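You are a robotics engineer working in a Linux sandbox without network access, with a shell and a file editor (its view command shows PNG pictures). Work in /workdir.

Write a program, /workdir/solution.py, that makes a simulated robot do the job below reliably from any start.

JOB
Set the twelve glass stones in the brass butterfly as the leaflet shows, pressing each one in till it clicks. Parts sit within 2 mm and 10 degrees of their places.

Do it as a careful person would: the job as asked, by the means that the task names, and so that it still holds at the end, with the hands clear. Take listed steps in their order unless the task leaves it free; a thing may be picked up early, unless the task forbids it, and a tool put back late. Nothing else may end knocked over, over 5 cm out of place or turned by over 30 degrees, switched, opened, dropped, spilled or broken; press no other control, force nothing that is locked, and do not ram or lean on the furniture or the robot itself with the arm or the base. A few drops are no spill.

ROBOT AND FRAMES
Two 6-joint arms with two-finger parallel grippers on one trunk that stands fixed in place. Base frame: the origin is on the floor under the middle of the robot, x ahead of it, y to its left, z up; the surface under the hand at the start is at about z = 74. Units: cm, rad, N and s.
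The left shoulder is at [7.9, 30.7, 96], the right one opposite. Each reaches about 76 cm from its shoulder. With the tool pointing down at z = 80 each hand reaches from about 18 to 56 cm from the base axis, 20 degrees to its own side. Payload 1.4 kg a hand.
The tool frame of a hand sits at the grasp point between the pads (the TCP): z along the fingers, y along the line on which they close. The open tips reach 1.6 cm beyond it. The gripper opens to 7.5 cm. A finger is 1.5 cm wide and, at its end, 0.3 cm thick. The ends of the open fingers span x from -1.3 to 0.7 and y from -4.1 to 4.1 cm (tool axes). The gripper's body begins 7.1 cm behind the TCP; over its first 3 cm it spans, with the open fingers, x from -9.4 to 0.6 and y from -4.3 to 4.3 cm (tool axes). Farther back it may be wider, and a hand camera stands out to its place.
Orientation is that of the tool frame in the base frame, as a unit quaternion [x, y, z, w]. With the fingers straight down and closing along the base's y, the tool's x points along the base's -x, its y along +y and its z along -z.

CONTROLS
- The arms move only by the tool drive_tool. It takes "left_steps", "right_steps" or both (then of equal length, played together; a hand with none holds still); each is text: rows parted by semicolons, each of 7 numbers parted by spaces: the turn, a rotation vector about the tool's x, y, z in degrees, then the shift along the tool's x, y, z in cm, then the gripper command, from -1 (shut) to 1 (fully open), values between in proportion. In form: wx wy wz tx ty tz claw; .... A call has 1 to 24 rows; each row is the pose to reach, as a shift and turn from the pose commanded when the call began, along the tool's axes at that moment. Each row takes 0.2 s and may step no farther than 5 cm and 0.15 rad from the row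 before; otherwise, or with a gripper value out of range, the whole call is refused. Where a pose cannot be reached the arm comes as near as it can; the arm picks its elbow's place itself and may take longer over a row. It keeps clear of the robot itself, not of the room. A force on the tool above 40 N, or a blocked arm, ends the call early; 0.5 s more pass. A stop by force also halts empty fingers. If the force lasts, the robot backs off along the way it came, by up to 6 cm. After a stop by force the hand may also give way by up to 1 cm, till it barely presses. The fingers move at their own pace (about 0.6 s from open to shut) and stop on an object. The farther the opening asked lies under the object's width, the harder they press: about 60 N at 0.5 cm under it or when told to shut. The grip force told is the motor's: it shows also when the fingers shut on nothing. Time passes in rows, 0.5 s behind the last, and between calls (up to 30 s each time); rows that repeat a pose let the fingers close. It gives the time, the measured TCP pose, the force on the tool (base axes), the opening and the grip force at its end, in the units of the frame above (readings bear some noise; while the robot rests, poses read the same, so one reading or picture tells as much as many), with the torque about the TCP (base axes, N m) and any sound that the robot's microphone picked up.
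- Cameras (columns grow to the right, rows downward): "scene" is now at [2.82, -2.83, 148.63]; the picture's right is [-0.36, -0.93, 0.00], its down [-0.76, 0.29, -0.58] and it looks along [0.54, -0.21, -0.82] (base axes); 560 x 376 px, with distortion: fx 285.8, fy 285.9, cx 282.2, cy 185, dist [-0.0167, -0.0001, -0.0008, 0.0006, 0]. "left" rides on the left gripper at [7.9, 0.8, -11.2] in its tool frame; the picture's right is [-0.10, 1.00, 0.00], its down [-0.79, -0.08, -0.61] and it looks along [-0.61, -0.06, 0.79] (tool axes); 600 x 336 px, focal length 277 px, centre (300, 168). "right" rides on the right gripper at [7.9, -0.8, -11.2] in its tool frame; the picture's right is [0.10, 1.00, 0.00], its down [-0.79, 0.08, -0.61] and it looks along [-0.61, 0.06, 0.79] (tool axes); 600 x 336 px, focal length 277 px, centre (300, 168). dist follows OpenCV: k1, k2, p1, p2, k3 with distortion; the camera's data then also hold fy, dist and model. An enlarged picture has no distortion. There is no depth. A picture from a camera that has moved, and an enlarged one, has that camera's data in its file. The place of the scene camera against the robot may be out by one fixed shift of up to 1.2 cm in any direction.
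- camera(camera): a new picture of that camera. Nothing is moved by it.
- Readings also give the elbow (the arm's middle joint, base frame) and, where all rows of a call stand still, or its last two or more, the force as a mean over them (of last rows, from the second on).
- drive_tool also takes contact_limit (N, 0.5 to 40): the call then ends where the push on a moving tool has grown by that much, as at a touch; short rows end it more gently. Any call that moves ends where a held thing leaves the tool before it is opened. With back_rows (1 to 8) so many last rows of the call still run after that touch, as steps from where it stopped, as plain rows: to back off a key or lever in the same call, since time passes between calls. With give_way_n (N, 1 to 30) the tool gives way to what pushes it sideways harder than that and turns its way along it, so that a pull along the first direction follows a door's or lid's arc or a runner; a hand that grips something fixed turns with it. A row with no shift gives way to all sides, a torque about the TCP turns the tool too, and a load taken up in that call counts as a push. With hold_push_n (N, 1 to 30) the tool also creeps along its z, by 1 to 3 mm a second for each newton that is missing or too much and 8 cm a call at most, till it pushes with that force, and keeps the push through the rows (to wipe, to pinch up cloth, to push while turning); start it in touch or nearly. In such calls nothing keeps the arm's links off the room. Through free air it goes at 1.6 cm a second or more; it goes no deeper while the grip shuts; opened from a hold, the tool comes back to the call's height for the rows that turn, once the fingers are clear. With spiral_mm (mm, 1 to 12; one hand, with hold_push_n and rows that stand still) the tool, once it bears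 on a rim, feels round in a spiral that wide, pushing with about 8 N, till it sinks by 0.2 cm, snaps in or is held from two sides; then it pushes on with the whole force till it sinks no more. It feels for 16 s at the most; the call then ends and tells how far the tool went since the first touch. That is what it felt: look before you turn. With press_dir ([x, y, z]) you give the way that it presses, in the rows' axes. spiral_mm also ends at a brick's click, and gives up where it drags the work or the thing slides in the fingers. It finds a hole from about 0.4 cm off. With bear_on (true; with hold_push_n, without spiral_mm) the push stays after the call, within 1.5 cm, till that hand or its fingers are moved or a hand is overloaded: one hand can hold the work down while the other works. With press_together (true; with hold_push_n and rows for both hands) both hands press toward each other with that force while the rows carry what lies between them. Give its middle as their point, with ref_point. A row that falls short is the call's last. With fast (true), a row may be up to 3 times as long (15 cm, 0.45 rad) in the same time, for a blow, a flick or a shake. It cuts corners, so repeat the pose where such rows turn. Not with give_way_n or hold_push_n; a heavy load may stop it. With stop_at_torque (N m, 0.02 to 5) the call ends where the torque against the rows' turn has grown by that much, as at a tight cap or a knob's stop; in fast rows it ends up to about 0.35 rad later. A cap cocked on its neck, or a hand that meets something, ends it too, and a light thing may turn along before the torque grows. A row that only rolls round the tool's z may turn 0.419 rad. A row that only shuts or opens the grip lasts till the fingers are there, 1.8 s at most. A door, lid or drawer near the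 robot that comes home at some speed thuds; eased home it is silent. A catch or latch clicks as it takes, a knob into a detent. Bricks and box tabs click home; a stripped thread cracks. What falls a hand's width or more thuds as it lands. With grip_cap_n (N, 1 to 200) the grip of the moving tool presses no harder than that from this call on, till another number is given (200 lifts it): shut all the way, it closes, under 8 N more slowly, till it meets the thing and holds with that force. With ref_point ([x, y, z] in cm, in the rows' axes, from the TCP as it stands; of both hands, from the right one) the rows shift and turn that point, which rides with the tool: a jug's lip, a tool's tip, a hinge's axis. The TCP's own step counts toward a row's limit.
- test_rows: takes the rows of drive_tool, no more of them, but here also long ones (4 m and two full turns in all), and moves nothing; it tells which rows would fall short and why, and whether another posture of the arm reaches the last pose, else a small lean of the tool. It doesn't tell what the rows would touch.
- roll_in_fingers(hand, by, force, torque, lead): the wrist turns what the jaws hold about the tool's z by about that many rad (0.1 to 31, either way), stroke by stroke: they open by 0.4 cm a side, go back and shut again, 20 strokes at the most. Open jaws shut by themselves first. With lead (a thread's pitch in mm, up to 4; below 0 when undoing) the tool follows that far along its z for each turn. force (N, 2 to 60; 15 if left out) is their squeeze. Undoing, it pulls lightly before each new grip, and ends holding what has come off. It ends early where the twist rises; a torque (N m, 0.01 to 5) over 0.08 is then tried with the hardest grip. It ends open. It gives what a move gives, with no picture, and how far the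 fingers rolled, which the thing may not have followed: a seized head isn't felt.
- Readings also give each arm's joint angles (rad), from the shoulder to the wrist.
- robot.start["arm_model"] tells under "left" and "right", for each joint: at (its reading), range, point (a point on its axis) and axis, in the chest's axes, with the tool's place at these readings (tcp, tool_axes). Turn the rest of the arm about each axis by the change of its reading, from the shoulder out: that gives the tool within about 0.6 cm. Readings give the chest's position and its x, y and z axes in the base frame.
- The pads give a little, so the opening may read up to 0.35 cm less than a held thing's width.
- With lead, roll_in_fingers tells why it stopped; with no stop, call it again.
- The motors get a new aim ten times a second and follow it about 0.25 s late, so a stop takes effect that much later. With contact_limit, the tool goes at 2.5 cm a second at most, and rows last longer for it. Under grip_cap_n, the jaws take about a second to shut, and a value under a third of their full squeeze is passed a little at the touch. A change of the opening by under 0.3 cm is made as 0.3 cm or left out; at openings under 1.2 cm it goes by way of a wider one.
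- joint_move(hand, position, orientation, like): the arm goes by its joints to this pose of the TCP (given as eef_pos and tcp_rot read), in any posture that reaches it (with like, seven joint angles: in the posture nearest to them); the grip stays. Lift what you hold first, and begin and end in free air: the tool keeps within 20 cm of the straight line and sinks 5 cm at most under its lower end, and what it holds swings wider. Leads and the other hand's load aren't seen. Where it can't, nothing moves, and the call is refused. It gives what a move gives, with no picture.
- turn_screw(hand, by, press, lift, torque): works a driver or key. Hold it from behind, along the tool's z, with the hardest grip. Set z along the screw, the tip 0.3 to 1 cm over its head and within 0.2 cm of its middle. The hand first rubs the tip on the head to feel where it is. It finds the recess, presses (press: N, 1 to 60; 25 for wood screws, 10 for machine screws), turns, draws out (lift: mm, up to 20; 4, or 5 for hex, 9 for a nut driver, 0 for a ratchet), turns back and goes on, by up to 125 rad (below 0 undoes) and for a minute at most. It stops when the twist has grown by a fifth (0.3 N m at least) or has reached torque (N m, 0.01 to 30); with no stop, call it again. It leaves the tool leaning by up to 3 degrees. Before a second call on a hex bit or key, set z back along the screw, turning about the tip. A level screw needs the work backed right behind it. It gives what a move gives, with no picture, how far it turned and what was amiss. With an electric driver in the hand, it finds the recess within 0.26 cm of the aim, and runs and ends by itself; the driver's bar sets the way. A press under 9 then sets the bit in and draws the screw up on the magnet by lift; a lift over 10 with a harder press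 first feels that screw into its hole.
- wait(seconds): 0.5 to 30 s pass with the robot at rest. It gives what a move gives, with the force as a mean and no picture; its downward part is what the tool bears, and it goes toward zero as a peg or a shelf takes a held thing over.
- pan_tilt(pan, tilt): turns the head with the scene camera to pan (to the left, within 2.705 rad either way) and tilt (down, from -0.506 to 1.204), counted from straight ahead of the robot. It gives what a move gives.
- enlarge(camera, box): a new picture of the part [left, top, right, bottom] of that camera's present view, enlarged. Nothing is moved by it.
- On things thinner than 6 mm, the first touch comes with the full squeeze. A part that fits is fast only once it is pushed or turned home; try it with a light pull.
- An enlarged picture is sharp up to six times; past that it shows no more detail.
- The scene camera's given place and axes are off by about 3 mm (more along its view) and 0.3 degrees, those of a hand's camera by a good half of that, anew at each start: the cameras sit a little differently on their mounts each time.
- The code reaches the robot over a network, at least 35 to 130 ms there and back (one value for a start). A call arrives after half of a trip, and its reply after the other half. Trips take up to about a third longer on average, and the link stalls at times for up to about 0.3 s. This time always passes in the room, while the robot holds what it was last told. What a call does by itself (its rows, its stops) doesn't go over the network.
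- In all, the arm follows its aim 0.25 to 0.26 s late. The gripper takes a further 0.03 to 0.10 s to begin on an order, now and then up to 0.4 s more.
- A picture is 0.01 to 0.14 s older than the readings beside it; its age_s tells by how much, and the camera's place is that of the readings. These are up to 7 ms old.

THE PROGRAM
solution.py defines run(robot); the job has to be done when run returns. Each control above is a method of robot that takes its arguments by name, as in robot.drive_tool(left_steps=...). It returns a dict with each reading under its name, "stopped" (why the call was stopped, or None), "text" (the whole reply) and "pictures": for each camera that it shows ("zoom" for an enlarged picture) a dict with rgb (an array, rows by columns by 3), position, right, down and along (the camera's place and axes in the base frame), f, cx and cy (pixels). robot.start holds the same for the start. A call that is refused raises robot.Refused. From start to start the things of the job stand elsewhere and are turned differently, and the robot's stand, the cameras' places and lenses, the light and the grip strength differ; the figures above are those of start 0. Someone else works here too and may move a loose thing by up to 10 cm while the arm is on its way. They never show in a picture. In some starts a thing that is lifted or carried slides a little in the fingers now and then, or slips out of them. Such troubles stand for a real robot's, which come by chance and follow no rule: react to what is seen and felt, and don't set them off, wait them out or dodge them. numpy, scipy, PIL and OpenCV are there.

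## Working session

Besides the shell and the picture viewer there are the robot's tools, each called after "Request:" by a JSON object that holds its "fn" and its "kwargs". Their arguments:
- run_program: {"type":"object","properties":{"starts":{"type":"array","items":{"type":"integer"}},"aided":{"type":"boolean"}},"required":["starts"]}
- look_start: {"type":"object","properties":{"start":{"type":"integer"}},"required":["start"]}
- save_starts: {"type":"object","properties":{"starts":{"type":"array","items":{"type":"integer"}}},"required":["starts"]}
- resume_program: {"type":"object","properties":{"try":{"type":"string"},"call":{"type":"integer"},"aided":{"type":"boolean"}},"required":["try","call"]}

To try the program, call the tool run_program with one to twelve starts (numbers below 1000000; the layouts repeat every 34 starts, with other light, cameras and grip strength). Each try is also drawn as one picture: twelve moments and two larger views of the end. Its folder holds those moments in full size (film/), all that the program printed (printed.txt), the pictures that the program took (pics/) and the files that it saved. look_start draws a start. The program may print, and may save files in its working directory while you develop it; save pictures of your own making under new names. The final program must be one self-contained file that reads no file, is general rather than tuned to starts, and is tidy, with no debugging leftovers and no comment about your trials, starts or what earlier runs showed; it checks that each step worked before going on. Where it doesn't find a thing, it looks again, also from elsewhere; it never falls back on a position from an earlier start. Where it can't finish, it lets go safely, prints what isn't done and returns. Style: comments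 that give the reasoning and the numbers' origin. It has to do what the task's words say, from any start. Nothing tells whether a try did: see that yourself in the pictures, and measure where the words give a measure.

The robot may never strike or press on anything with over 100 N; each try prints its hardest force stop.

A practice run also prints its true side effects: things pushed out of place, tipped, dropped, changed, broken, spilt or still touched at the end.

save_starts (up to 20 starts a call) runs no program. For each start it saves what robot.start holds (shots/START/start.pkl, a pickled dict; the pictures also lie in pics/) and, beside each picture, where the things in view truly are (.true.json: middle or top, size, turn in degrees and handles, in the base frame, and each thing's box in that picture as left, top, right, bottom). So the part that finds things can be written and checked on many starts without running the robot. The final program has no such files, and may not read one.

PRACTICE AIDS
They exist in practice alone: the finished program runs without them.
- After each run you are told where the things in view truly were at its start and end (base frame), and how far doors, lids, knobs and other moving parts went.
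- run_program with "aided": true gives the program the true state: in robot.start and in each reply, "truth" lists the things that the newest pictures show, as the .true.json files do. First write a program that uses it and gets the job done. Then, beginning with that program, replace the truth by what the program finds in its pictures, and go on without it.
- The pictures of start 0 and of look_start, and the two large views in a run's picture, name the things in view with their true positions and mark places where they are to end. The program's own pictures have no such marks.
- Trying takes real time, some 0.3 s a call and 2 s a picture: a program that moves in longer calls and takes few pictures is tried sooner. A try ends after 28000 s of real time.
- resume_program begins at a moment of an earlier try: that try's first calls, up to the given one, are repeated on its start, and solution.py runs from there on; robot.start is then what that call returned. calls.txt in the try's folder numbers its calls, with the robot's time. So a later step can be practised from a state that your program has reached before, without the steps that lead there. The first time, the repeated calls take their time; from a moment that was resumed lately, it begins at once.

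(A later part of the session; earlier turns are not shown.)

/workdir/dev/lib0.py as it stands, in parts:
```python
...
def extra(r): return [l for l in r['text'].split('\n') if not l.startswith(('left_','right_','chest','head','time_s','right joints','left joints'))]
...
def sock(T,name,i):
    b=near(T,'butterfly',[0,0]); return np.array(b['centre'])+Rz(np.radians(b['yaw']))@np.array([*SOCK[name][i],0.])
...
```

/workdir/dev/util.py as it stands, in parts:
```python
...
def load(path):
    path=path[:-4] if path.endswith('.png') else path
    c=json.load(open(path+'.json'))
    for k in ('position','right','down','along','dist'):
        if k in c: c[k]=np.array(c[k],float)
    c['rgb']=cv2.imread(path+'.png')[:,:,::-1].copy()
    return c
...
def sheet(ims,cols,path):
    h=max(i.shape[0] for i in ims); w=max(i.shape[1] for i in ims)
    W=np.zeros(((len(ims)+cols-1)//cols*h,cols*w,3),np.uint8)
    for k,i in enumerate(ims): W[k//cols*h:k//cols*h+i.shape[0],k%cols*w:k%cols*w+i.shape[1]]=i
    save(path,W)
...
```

View /workdir/v/a.png

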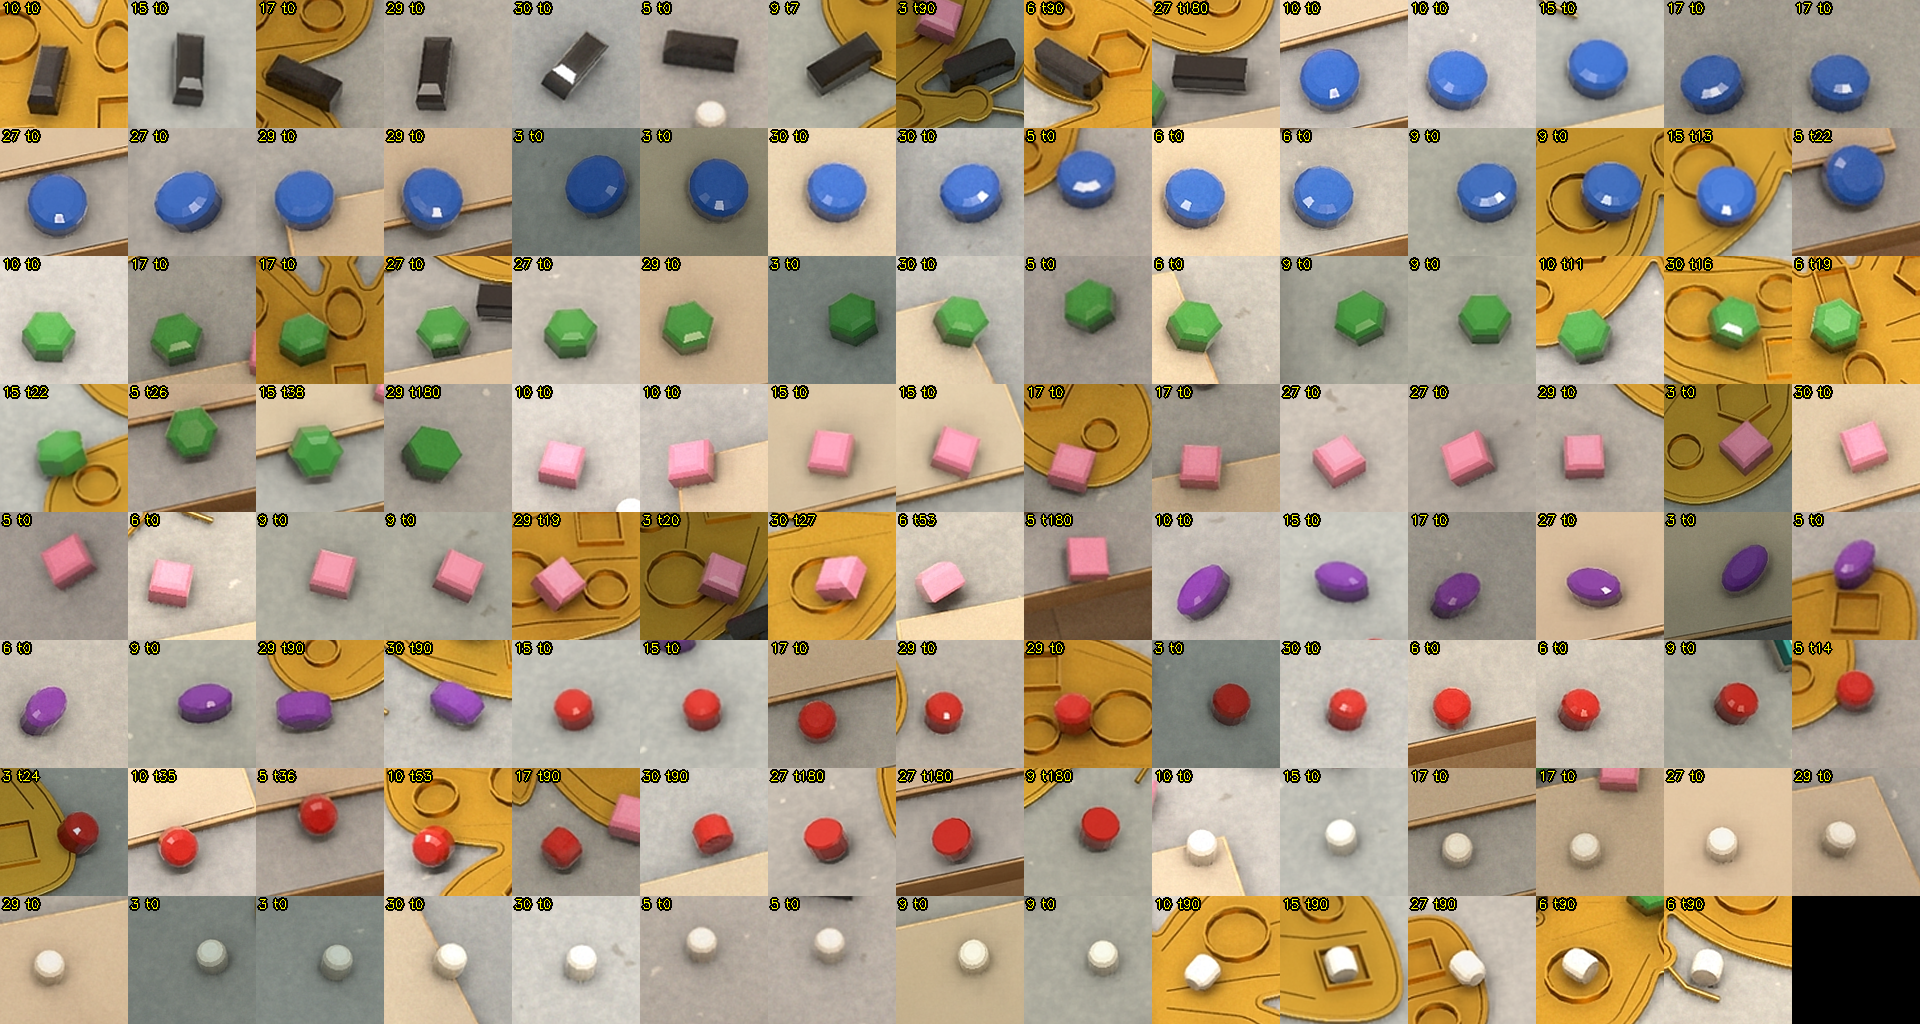

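View /workdir/v/b.png

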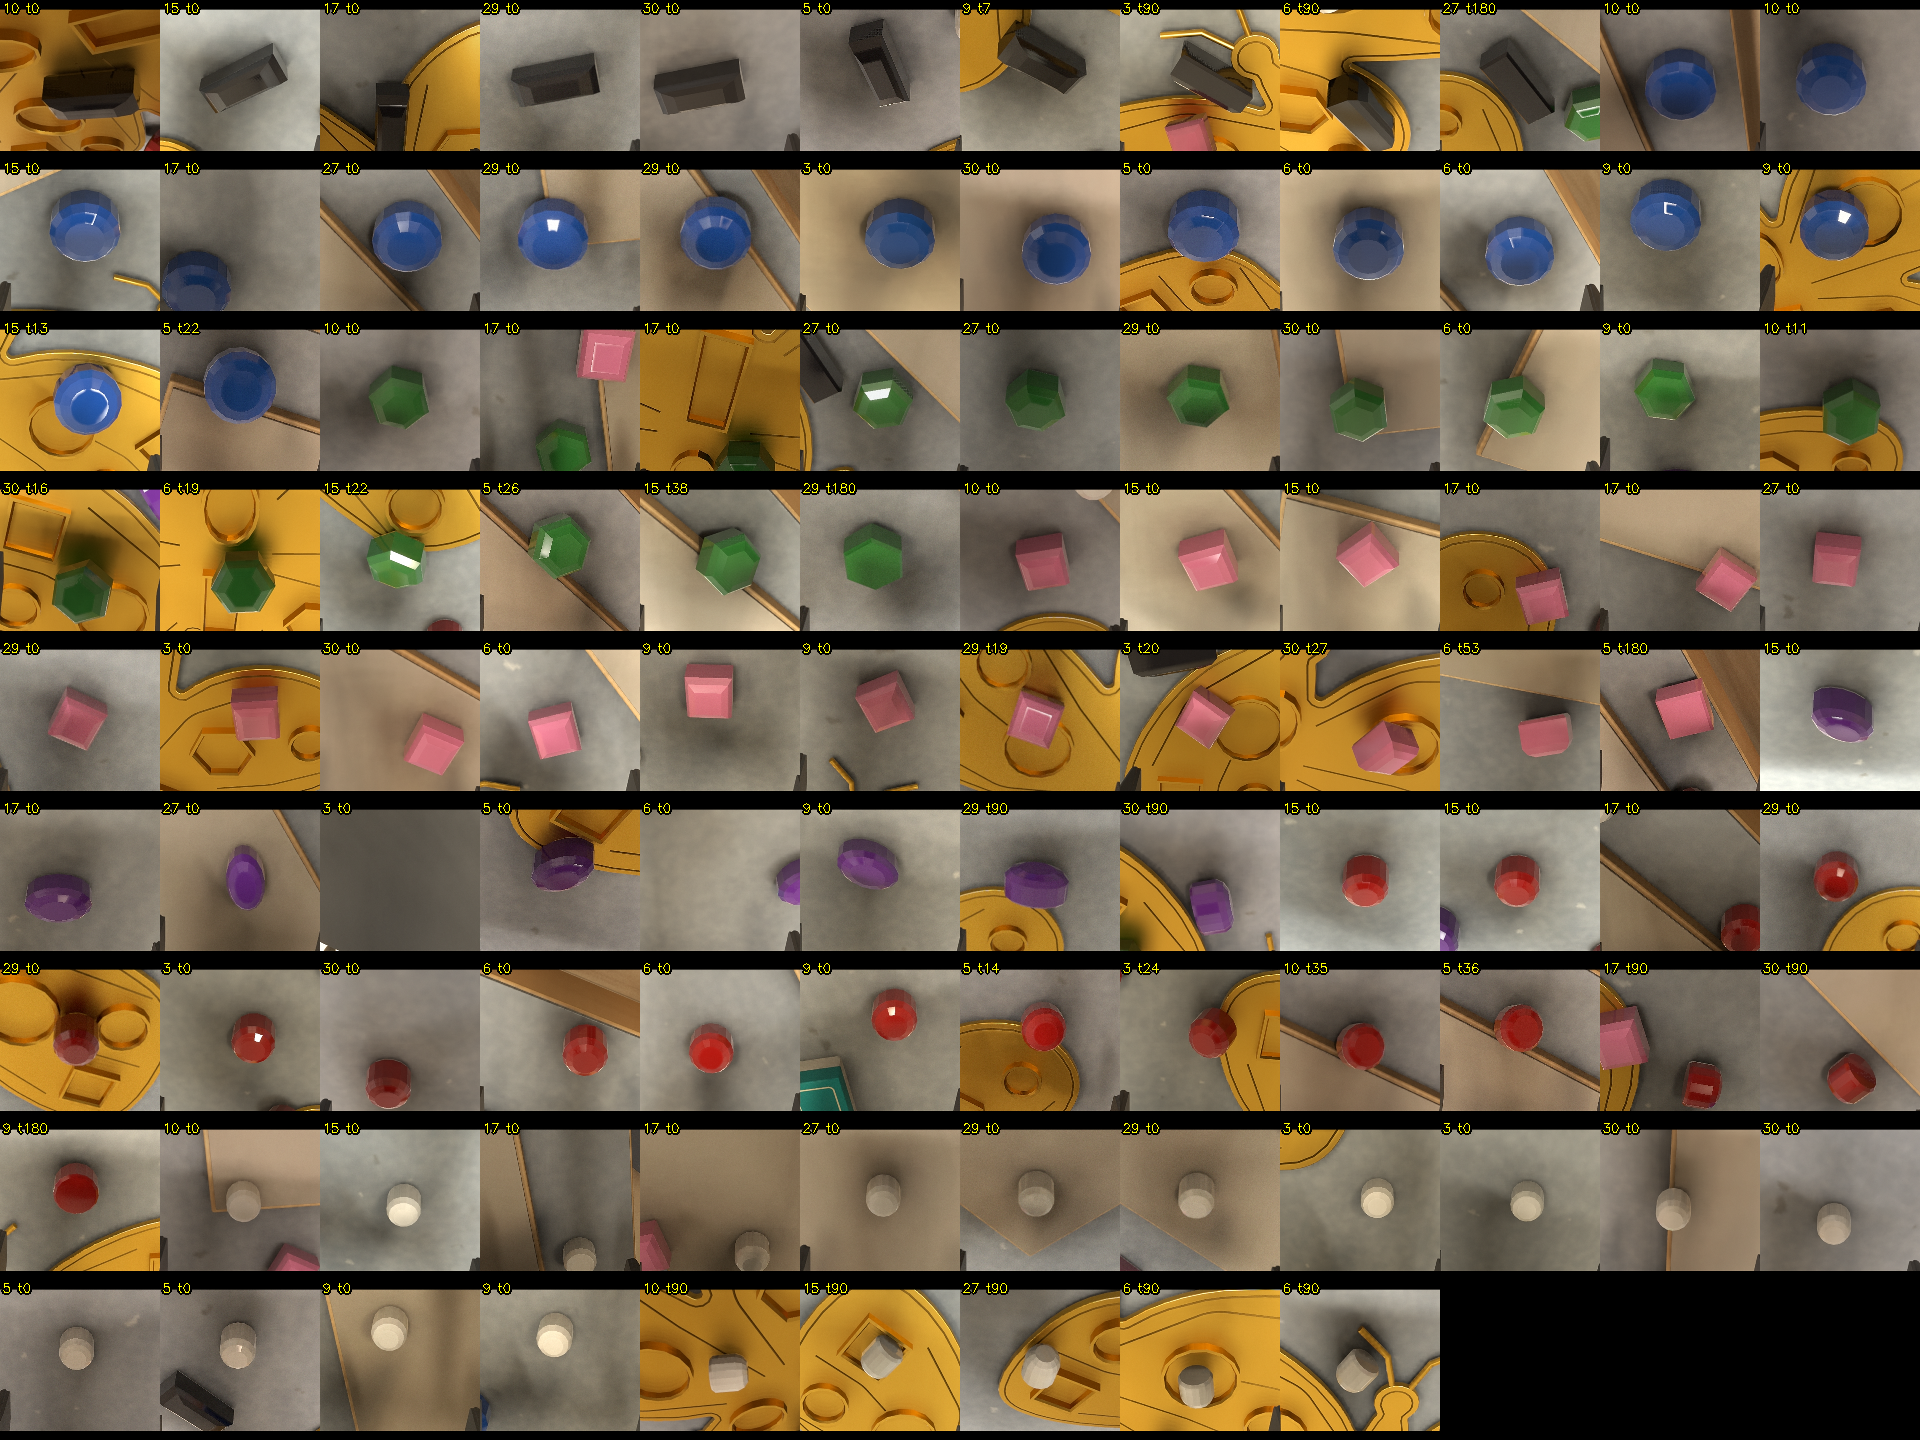

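```bash
cd /workdir; mkdir -p src; cat > dev/vis0.py <<'EOF'
import numpy as np, cv2
from scipy.spatial.transform import Rotation
from scipy.interpolate import CubicSpline
UP=np.array([0,0,1.])
def rot(v): return Rotation.from_rotvec(v).as_matrix()
def rotvec(R): return Rotation.from_matrix(R).as_rotvec()
def Rz(a): return rot([0,0,a])
def unit(v): return v/np.maximum(np.linalg.norm(v,axis=-1,keepdims=True),1e-9)
class Pose:
    def __init__(s,R=np.eye(3),p=(0,0,0)): s.R=np.array(R,float); s.p=np.array(p,float)
    def __matmul__(s,o): return Pose(s.R@o.R,s.R@o.p+s.p)
    def __call__(s,P): return np.asarray(P)@s.R.T+s.p
    @property
    def inv(s): return Pose(s.R.T,-s.R.T@s.p)
class View:
    def __init__(s,pic):
        s.rgb=np.asarray(pic['rgb'],np.float32); u,_,v=np.linalg.svd(np.stack([pic['right'],pic['down'],pic['along']],1))
        s.pose=Pose(u@v,pic['position']); s.f=pic['f']; s.c=np.array([pic['cx'],pic['cy']])-.5
        s.h,s.w=s.rgb.shape[:2]
    def project(s,P):
        X=s.pose.inv(P); return s.c+s.f*X[...,:2]/np.maximum(X[...,2:],.1)
    def sample(s,img,uv):
        uv=uv.astype(np.float32); return cv2.remap(img,uv[...,0],uv[...,1],cv2.INTER_LINEAR,borderMode=cv2.BORDER_REPLICATE)
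    def inside(s,uv,m=2): return np.all((uv>m)&(uv<[s.w-1-m,s.h-1-m]),-1)
def brassness(rgb):
    m=np.minimum(rgb[...,0],rgb[...,1]); return (m-rgb[...,2])/(m+15)
def polygon(n,a,b):
    t=2*np.pi*np.arange(n)/n
    return np.c_[a*np.cos(t),b*np.sin(t)]
def rect(a,b): return np.array([[a,-b],[a,b],[-a,b],[-a,-b]])
def normals(P):
    d=unit(np.roll(P,-1,0)-P); return np.c_[d[:,1],-d[:,0]]
def grow(P,d):
    n=normals(P); m=np.roll(n,1,0); return P+d*(n+m)/(1+np.sum(n*m,1,keepdims=True))
PLAN={'black':rect(.65,1.7),'purple':polygon(16,.8,1.3),'blue':polygon(16,1.4,1.4),'pink':rect(.9,.9),'red':polygon(16,.9,.9),'green':polygon(6,1.25,1.25),'white':polygon(16,.7,.7)}
PAR=dict(plate=.35,rim=.4,gap=.07,wall=.14)
SOCK={'black':[0,-2.75],'purple':[0,2.27],'blue':[5.22,3.29],'pink':[9.34,6.33],'red':[9.34,2.49],'green':[4.41,-3.55],'white':[6.82,-6.67]}
class Fly:
    def __init__(s,half,sock,par,step=.25):
        s.par=par
        O=np.r_[half,half[-2:0:-1]*[-1,1],half[:1]]; t=np.r_[0,np.cumsum(np.linalg.norm(np.diff(O,axis=0),axis=1))]
        n=400; sp=CubicSpline(t,O,bc_type='periodic'); tt=np.arange(n)*t[-1]/n
        s.O=sp(tt); d=unit(sp(tt,1)); s.On=np.c_[d[:,1],-d[:,0]]
        s.walls=[]; 
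        for k,(x,y) in sock.items():
            for sx in ([1] if k in('black','purple') else [-1,1]):
                I=grow(PLAN[k],par['gap']+par.get('g'+k,0))+[sx*x,y]; Q=grow(I,par['wall']); N=normals(I)
                m=int(np.ceil(24/len(I))); f=((np.arange(m)+.5)/m)[None,:,None]
                on=lambda P:(P[:,None]*(1-f)+np.roll(P,-1,0)[:,None]*f).reshape(-1,2)
                s.walls.append((k,sx,on(I),on(Q),np.repeat(N,m,0),N,np.sum(N*I,1)))
    def edges(s,eye,walls=True):
        z0,z1=s.par['plate'],s.par['plate']+s.par['rim']
        near=np.sum((eye[:2]-s.O)*s.On,1)>0
        P=[np.c_[s.O,np.where(near,0,z0)]]; N=[s.On]; B=[np.c_[-s.On,0*near]]; K=[np.zeros(len(near),int)]; ok=[np.ones(len(near),bool)]
        for i,(k,sx,I,Q,n,Np,h) in enumerate(s.walls if walls else []):
            near=np.sum((eye[:2]-Q)*n,1)>0; X=np.where(near[:,None],Q,I); o=np.ones(len(X))
            up=X+(eye[:2]-X)*(z1-z0)/(eye[2]-z0); free=near|np.all(up@Np.T<h-.03,1)
            tall=np.abs(np.sum((up-X)*n,1))>.05
            for z,sg,v in ((z1,1,tall),(z0,-1,free&tall)):
                P.append(np.c_[X,z*o]); N.append(n); B.append(np.c_[0*n,sg*o]); K.append((i+1)*o.astype(int)); ok.append(v)
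        P,N,B,K,ok=map(np.concatenate,(P,N,B,K,ok))
        return P,np.c_[-N[:,1],N[:,0],0*N[:,0]],B,K,ok
def measure(view,P,T,B,K,reach):
    """P,T,B in the world: point, tangent, and a way towards the bright side."""
    uv=view.project(P); t=unit(view.project(P+.01*T)-uv); n=np.c_[-t[:,1],t[:,0]]
    n*=np.where(np.sum((view.project(P+.01*B)-uv)*n,1)<0,-1,1)[:,None]
    depth=view.pose.inv(P)[:,2]; scale=view.f/np.maximum(depth,1)
    r=np.maximum(reach*scale,2.5); step=r/10; s=np.arange(-15,16)
    g=uv[:,None]+(s*step[:,None])[...,None]*n[:,None]
    w=np.maximum(1,.06*scale)[:,None,None]*t[:,None]
    prof=sum(view.sample(view.rgb,g+k*w) for k in (-1,-.5,0,.5,1))/5
    Y=brassness(prof); G=np.log(prof[...,1]+15)
    F=np.where(K[:,None]==0,np.clip(Y,.1,.65)/.55,2*G)
    D=(F[:,4:]+F[:,3:-1]-F[:,1:-3]-F[:,:-4])/2
    lo,hi=Y[:,:-4],Y[:,4:]
    good=np.where(K[:,None]==0,(hi>.35)&(prof[:,:-4].min(-1)>.3*prof[:,4:,1]),np.minimum(lo,hi)>.35)
    mid=D[:,1:-1]; peak=(mid>=D[:,2:])&(mid>D[:,:-2])&good[:,1:-1]
    sc=np.where(peak,np.minimum(mid,.6+.1*mid)*np.exp(-.5*(s[3:-3]/9.)**2),0); j=sc.argmax(1); i=np.arange(len(j))
    a,b,c=D[i,j],D[i,j+1],D[i,j+2]; off=(s[3:-3][j]+.5*(a-c)/np.minimum(a-2*b+c,-1e-6))*step
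    ok=(sc[i,j]>.08)&view.inside(uv+off[:,None]*n,3)&(depth>3)
    return uv+off[:,None]*n,n,np.minimum(b/.4,1)*ok,scale
def solve(obs,pose,centre,sig,prior=None,iters=4):
    """obs: (view, object points, targets, normals, weights, sigma px)"""
    for it in range(iters):
        H=np.zeros((6,6)); g=np.zeros(6); c=pose(centre); tot=0
        for view,P,tg,n,w,sg in obs:
            X=pose(P); Xc=view.pose.inv(X); r=np.sum((tg-view.project(X))*n,1)
            a=(view.f/Xc[:,2:]*np.c_[n,-np.sum(n*Xc[:,:2],1)/Xc[:,2]])@view.pose.R.T
            J=np.c_[np.cross(X-c,a),a]; e=1/(1+(r/sg)**2); W=w*e**(1 if it<1 else 2)/sg**2
            H+=J.T@(J*W[:,None]); g+=J.T@(W*r); tot+=np.sum(w*e)
        if prior is not None:
            d=np.r_[rotvec(prior.R@pose.R.T),prior(centre)-c]; H+=np.diag(1/sig**2); g+=d/sig**2
        x=np.linalg.solve(H+1e-6*np.eye(6),g); Rn=rot(x[:3]); pose=Pose(Rn@pose.R,Rn@(pose.p-c)+c+x[3:])
    return pose,tot,H
def fit_fly(fly,views,pose,reaches,sig,centre=np.zeros(3)):
    prior=pose
    for reach in reaches:
        obs=[]; extra=[]
        for v in views:
            P,T,B,K,ok=fly.edges(pose.inv(v.pose.p),reach<.3)
            idx=np.flatnonzero(ok&v.inside(v.project(pose(P)),-20)); P,T,B,K=P[idx],T[idx],B[idx],K[idx]
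            if len(P)==0: continue
            tg,n,w,scale=measure(v,pose(P),T@pose.R.T,B@pose.R.T,K,reach)
            obs.append((v,P,tg,n,w,np.maximum(.45*reach*scale,.7))); extra.append(idx)
        pose,tot,H=solve(obs,pose,centre,sig,prior)
    return pose,tot,H,obs,extra
EOF
cat > dev/t1.py <<'EOF'
import sys; sys.path.insert(0,'dev')
from util import *
from vis0 import *
half=np.load('dev/outline0.npy'); half[0,0]=half[-1,0]=0
fly=Fly(half,SOCK,PAR)
fs=sorted(f for f in glob.glob('runs/006_start11/pics/*.png') if '/000_' not in f)[3:]
groups=[]
for f in fs:
    if 'zoom' in f: groups[-1].append(f)
    else: groups.append([f])
T0=Pose(Rz(np.radians(-93)),[56.2,-18.3,74]); ims=[]; res=[]
for g in groups:
    V=[View(load(f)) for f in g]; sig=np.r_[[.1]*3,[1.]*3]
    T,tot,H,obs,_=fit_fly(fly,V[:1],T0,[1.5,1,.7,.5,.3,.2],sig)
    T,tot,H,obs,_=fit_fly(fly,V,T,[.2,.12,.08],sig)
    res.append((g,T.R,T.p)); print(g[0][-13:],int(tot),np.degrees(rotvec(T0.R@T.R.T)).round(1),(T0.p-T.p).round(2),end=' | ')
    v,P,tg,n,w,sg=obs[min(1,len(obs)-1)]; im=v.rgb.astype(np.uint8).copy()
    for u,ww in zip(v.project(T(P)),w): cv2.circle(im,tuple((u*16).astype(int)),20,(0,0,255) if ww>.2 else (255,0,0),-1,cv2.LINE_AA,4)
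    ims.append(im)
pickle.dump(res,open('dev/poses6.pkl','wb')); sheet(ims[:9],3,'v/a.png')
EOF
time python3 dev/t1.py
```

```text
010_right.png 717 [-0.9 -0.9 -1.4] [-0.   -0.6   0.24] | 016_right.png 690 [-0.8 -0.4 -0.7] [ 0.02 -0.6   0.26] | 021_right.png 793 [-0.6 -0.4 -0.7] [-0.26 -0.46  0.26] | 027_right.png 1050 [-0.5 -0.9 -1. ] [ 0.06 -0.36  0.32] | 032_right.png 857 [-0.6 -1.  -1.2] [0.16 0.15 0.13] | 038_right.png 685 [-0.2 -1.4 -1. ] [0.07 0.33 0.24] | 043_right.png 834 [-0.5 -0.7 -0.7] [ 0.03 -0.16  0.19] | 049_right.png 631 [-0.  -1.1 -0.9] [-0.33  0.13  0.45] | 055_right.png 750 [-0.5 -1.2 -0.7] [0.13 0.32 0.3 ] | 060_right.png 830 [-0.4 -0.5 -1. ] [-0.21 -0.18  0.2 ] | 066_right.png 1011 [-0.3 -1.2 -1.1] [-0.01  0.11  0.25] | 071_right.png 554 [-0.5 -0.6 -0.6] [-0.02 -0.29  0.21] | 077_right.png 796 [-0.5 -1.4 -0.9] [0.27 0.18 0.23] | 083_right.png 403 [ 0.  -0.6 -0.5] [ 0.3  -0.51  0.21] | 088_right.png 970 [-0.7 -1.3 -0.7] [0.07 0.14 0.12] | 094_right.png 635 [-0.7 -1.1 -1.2] [ 0.14 -0.52  0.12] | 100_right.png 581 [-0.6 -0.8 -1. ] [-0.09 -0.43  0.2 ] | 105_right.png 930 [-0.7 -1.1 -0.8] [-0.01  0.01  0.16] | 111_right.png 787 [-0.5 -1.2 -1. ] [ 0.09 -0.27  0.27] | 116_right.png 727 [-0.9 -0.8 -1.4] [-0.09 -0.57  0.22] | 121_right.png 472 [-0.6 -0.6 -0.5] [ 0.05 -0.26  0.35] | 127_right.png 911 [-0.4 -1.2 -1.2] [-0.    0.26  0.42] | 133_right.png 581 [-0.8 -1.  -1. ] [0.05 0.18 0.32] | 138_right.png 680 [-0.6 -1.5 -1.1] [ 0.18 -0.11  0.4 ] | 144_right.png 787 [-0.4 -0.9 -1.3] [-0.36 -0.25  0.58] | 149_right.png 698 [-0.6 -0.9 -1.2] [0.09 0.1  0.38] | 155_right.png 729 [-0.7 -0.1 -0.4] [-0.05 -0.43  0.04] | 160_right.png 413 [-0.5  0.1 -0.5] [ 0.32 -0.59  0.19] | 166_right.png 765 [-0.5 -1.  -1. ] [-0.05  0.07  0.23] | 171_right.png 980 [-0.6 -1.1 -1. ]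 [-0.08  0.06  0.19] | 176_right.png 860 [-0.5 -1.1 -1.2] [0.04 0.04 0.22] | 182_right.png 791 [-0.7 -0.3 -0.7] [-0.01 -0.51  0.29] | 187_right.png 833 [-0.2 -1.3 -1. ] [0.14 0.06 0.41] | 193_right.png 982 [-0.7 -1.1 -1. ] [ 0.03 -0.15  0.3 ] | 198_right.png 731 [-0.5 -1.2 -1.3] [-0.14 -0.14  0.45] | 203_right.png 945 [-0.8 -1.2 -0.9] [-0.02  0.01  0.12] | /211_left.png 487 [ 1.5 -0.7  1.7] [ 0.57  1.29 -0.16] | /215_left.png 428 [ 0.1 -2.2  1. ] [-0.33  0.72  0.95] | /218_left.png 448 [1.7 0.  1.9] [ 0.44  2.08 -0.4 ] | /221_left.png 483 [ 1.2 -0.4  2.1] [ 0.6   2.04 -0.  ] | /225_left.png 451 [ 0.6 -1.2  2.1] [0.53 1.8  0.67] | /228_left.png 565 [ 1.5 -0.8  1.6] [ 0.41  1.22 -0.02] | /231_left.png 464 [ 0.4 -1.8  1.6] [0.52 1.63 1.13] | /234_left.png 459 [-0.2 -2.4  0.9] [0.03 0.8  1.53] | /238_left.png 465 [1.9 0.4 1.9] [ 0.56  1.97 -0.61] | /241_left.png 554 [ 1.4 -0.7  1.6] [0.62 1.54 0.01] | /245_left.png 339 [1.7 0.8 0.9] [ 0.2   2.74 -0.84] | /248_left.png 358 [ 0.  -2.   1.9] [0.13 1.98 1.5 ] | /251_left.png 488 [ 1.4 -0.9  1.7] [0.43 1.27 0.02] | /254_left.png 454 [ 1.5 -0.5  2.4] [ 0.48  2.13 -0.12] | 
real	0m6.270s
user	0m5.931s
sys	0m0.223s
```

View /workdir/v/a.png

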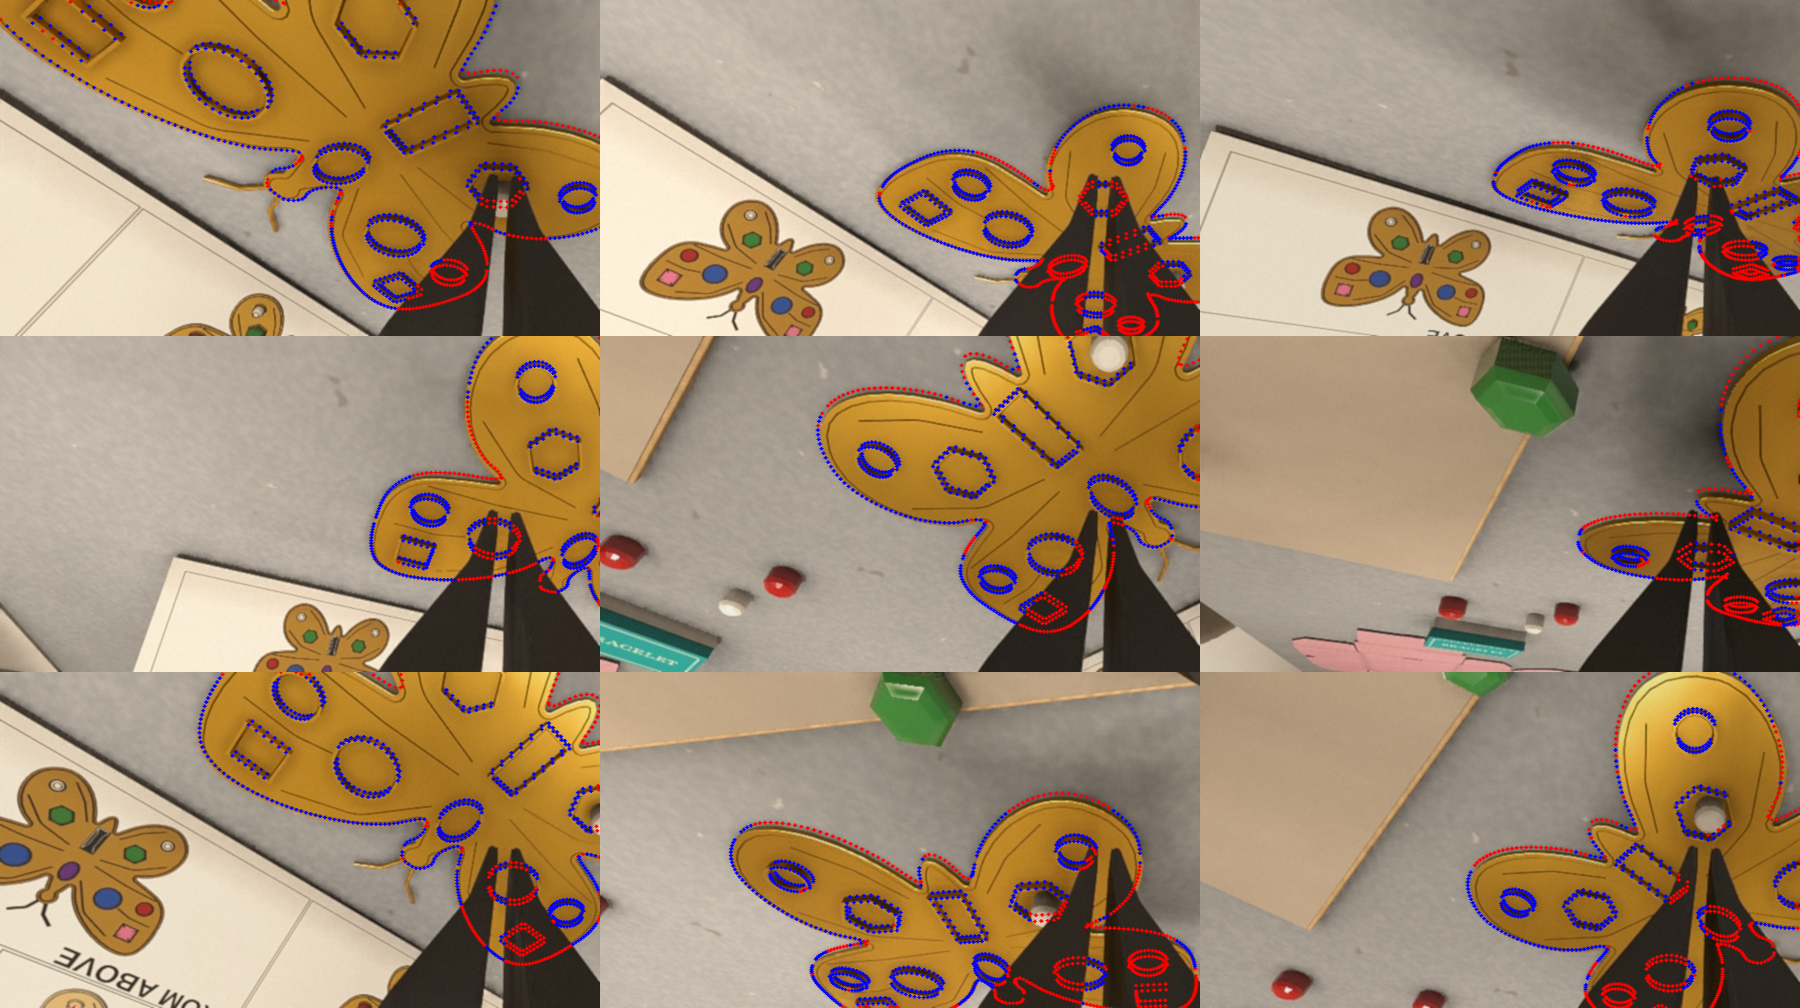

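```bash
cd /workdir; ls; ls dev runs v | head -120; cat dev/lib0.py
```

```text
dev
mont.py
pics
runs
shots
solution.py
src
start0
v
dev:
e1.py
e2.py
e3.py
e4.py
e5.py
lib0.py
outline0.npy
poses6.pkl
reach.py
t1.py
util.py
vis0.py

runs:
003_start0
004_start28
005_start28
006_start11
007_start11
007_start8
008_start10
008_start15
008_start17
008_start27
008_start29
008_start3
008_start30
008_start5
008_start6
008_start9

v:
a.png
b.png
sc0.png
sc1.png
sc2.png
import numpy as np, pickle, cv2
from scipy.spatial.transform import Rotation as Rot
np.set_printoptions(precision=2,suppress=True,linewidth=160)
UP=np.array([0,0,1.])
def rv(v): return Rot.from_rotvec(v).as_matrix()
def lg(R): return Rot.from_matrix(R).as_rotvec()
def Rz(a): return rv([0,0,a])
def tool_rot(heading,lean=0.):
    return Rz(heading)@rv([0,-lean,0])@np.diag([-1.,1,-1])
def ik(side,R,p):
    B=np.array([6,30. if side=='left' else -30.,96])
    W=p-16.6*R[:,2]-4.4*R[:,0]-B
    a=np.arctan2(W[1],W[0]); r=np.array([np.cos(a),np.sin(a),0]); n=np.array([-r[1],r[0],0])
    s=R[:,2]@n; u=R[:,2]-s*n; u/=np.linalg.norm(u)
    J=W-7.4*u-2*r; d=np.linalg.norm(J)
    L1,L2=26.4,25.22
    c=(d*d-L1*L1-L2*L2)/(2*L1*L2)
    if abs(c)>1: return None
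    bend=np.arccos(c)
    q2=np.arctan2(J@r,J[2])-np.arctan2(L2*np.sin(bend),L1+L2*np.cos(bend))
    q3=bend+.24
    q4=(np.arctan2(u@r,u[2])%(2*np.pi))-q2-q3
    x0=np.cross(n,u); y0=np.cross(R[:,2],x0)
    return np.array([a,q2,q3,q4,np.arcsin(s),np.arctan2(R[:,0]@y0,R[:,0]@x0)])
class Log:
    def __init__(s,robot): s.r=robot; s.start=robot.start; s.Refused=robot.Refused; s.log=[]; s.n=0
    def __getattr__(s,name):
        f=getattr(s.r,name)
        def g(**k):
            r=f(**k); s.n+=1
            s.log.append((name,k,{a:b for a,b in r.items() if a!='pictures'},list(r.get('pictures',{}))))
            return r
        return g
    def save(s): pickle.dump(s.log,open('log.pkl','wb'))
class Arm:
    def __init__(s,robot,side):
        s.robot=robot; s.side=side; s.take(robot.start); s.grip=min(1,s.width/3.75-1); s.Rc=s.R.copy(); s.pc=s.p.copy()
    def take(s,r):
        s.r=r; k=s.side+'_'
        s.p=np.array(r[k+'eef_pos']); s.R=Rot.from_quat(r[k+'tcp_rot']).as_matrix(); s.F=np.array(r[k+'force']); s.width=r[k+'grip_width']; s.q=np.array(r[k+'joint angles'])
    def rows(s,poses,**kw):
        t=';'.join(' '.join('%.4f'%v for v in [*np.degrees(lg(s.Rc.T@R)),*(s.Rc.T@(p-s.pc)),g]) for R,p,g in poses)
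        r=s.robot.drive_tool(**{s.side+'_steps':t},**kw); s.take(r)
        s.Rc,s.pc,s.grip=poses[-1]
        if r['stopped']: s.Rc,s.pc=s.R.copy(),s.p.copy()
        return r
    def cmd(s,R,p,width=None,step=3.,hold=0,**kw):
        g=s.grip if width is None else width/3.75-1
        p=np.array(p,float); w=lg(s.Rc.T@R)
        n=max(1,int(np.ceil(max(np.linalg.norm(p-s.pc)/step,np.linalg.norm(w)/.13))))
        P=[(s.Rc@rv(w*i/n),s.pc+(p-s.pc)*i/n,g) for i in range(1,n+1)]; P+=[P[-1]]*hold
        for i in range(0,len(P),24):
            r=s.rows(P[i:i+24],**kw)
            if r['stopped']: break
        return r
    def go(s,R,p,width=None,**kw):
        return s.cmd(R@s.R.T@s.Rc,s.pc+np.array(p)-s.p,width,**kw)
    def err(s): return 'dp',s.p-s.pc,'dr',np.degrees(lg(s.R@s.Rc.T)),'F',s.F
def zoom(robot,camera,cam,P,half):
    d=np.array(P)-cam['position']; z=d@cam['along']
    u=cam['cx']+cam['f']*(d@cam['right'])/z; v=cam['cy']+cam['f']*(d@cam['down'])/z
    H,W=cam['rgb'].shape[:2]; hh=half*H/W
    return robot.enlarge(camera=camera,box=[int(max(0,u-half)),int(max(0,v-hh)),int(min(W,u+half)),int(min(H,v+hh))])['pictures']['zoom']
def extra(r): return [l for l in r['text'].split('\n') if not l.startswith(('left_','right_','chest','head','time_s','right joints','left joints'))]
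SOCK={'purple':[(0,2.27)],'black':[(0,-2.75)],'blue':[(-5.22,3.29),(5.22,3.29)],'pink':[(-9.34,6.33),(9.34,6.33)],'red':[(-9.34,2.49),(9.34,2.49)],'green':[(-4.41,-3.55),(4.41,-3.55)],'white':[(-6.82,-6.67),(6.82,-6.67)]}
def near(T,name,p):
    c=[t for t in T if name in t['name']]
    return min(c,key=lambda t:np.linalg.norm(np.array(t['centre'])[:2]-np.array(p)[:2])) if c else None
def sock(T,name,i):
    b=near(T,'butterfly',[0,0]); return np.array(b['centre'])+Rz(np.radians(b['yaw']))@np.array([*SOCK[name][i],0.])
def show(t): return (t['centre'],t['yaw'],t['tilt']) if t else None
def settle(A,R,p,n=4,tol=.08):
    for i in range(n):
        A.go(R,p)
        if np.linalg.norm(A.p-p)<tol: break
def hand_zoom(robot,A,half=70):
    H=336/600*half
    u,v=(300,150)
    return robot.enlarge(camera=A.side,box=[int(u-half),int(v-H),int(u+half),int(v+H)])
def fk(side,q):
    a,q2,q3,q4,q5,q6=q
    B=np.array([6,30. if side=='left' else -30.,96]); r=np.array([np.cos(a),np.sin(a),0]); n=np.array([-r[1],r[0],0])
    d=lambda t: np.sin(t)*r+np.cos(t)*UP
    u=d(q2+q3+q4); W=B+2*r+26.4*d(q2)+25.22*d(q2+q3-.24)+7.4*u
    z=np.cos(q5)*u+np.sin(q5)*n; x0=np.cross(n,u); y0=np.cross(z,x0)
    x=np.cos(q6)*x0+np.sin(q6)*y0
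    return np.stack([x,np.cross(z,x),z],1),W+16.6*z+4.4*x
```

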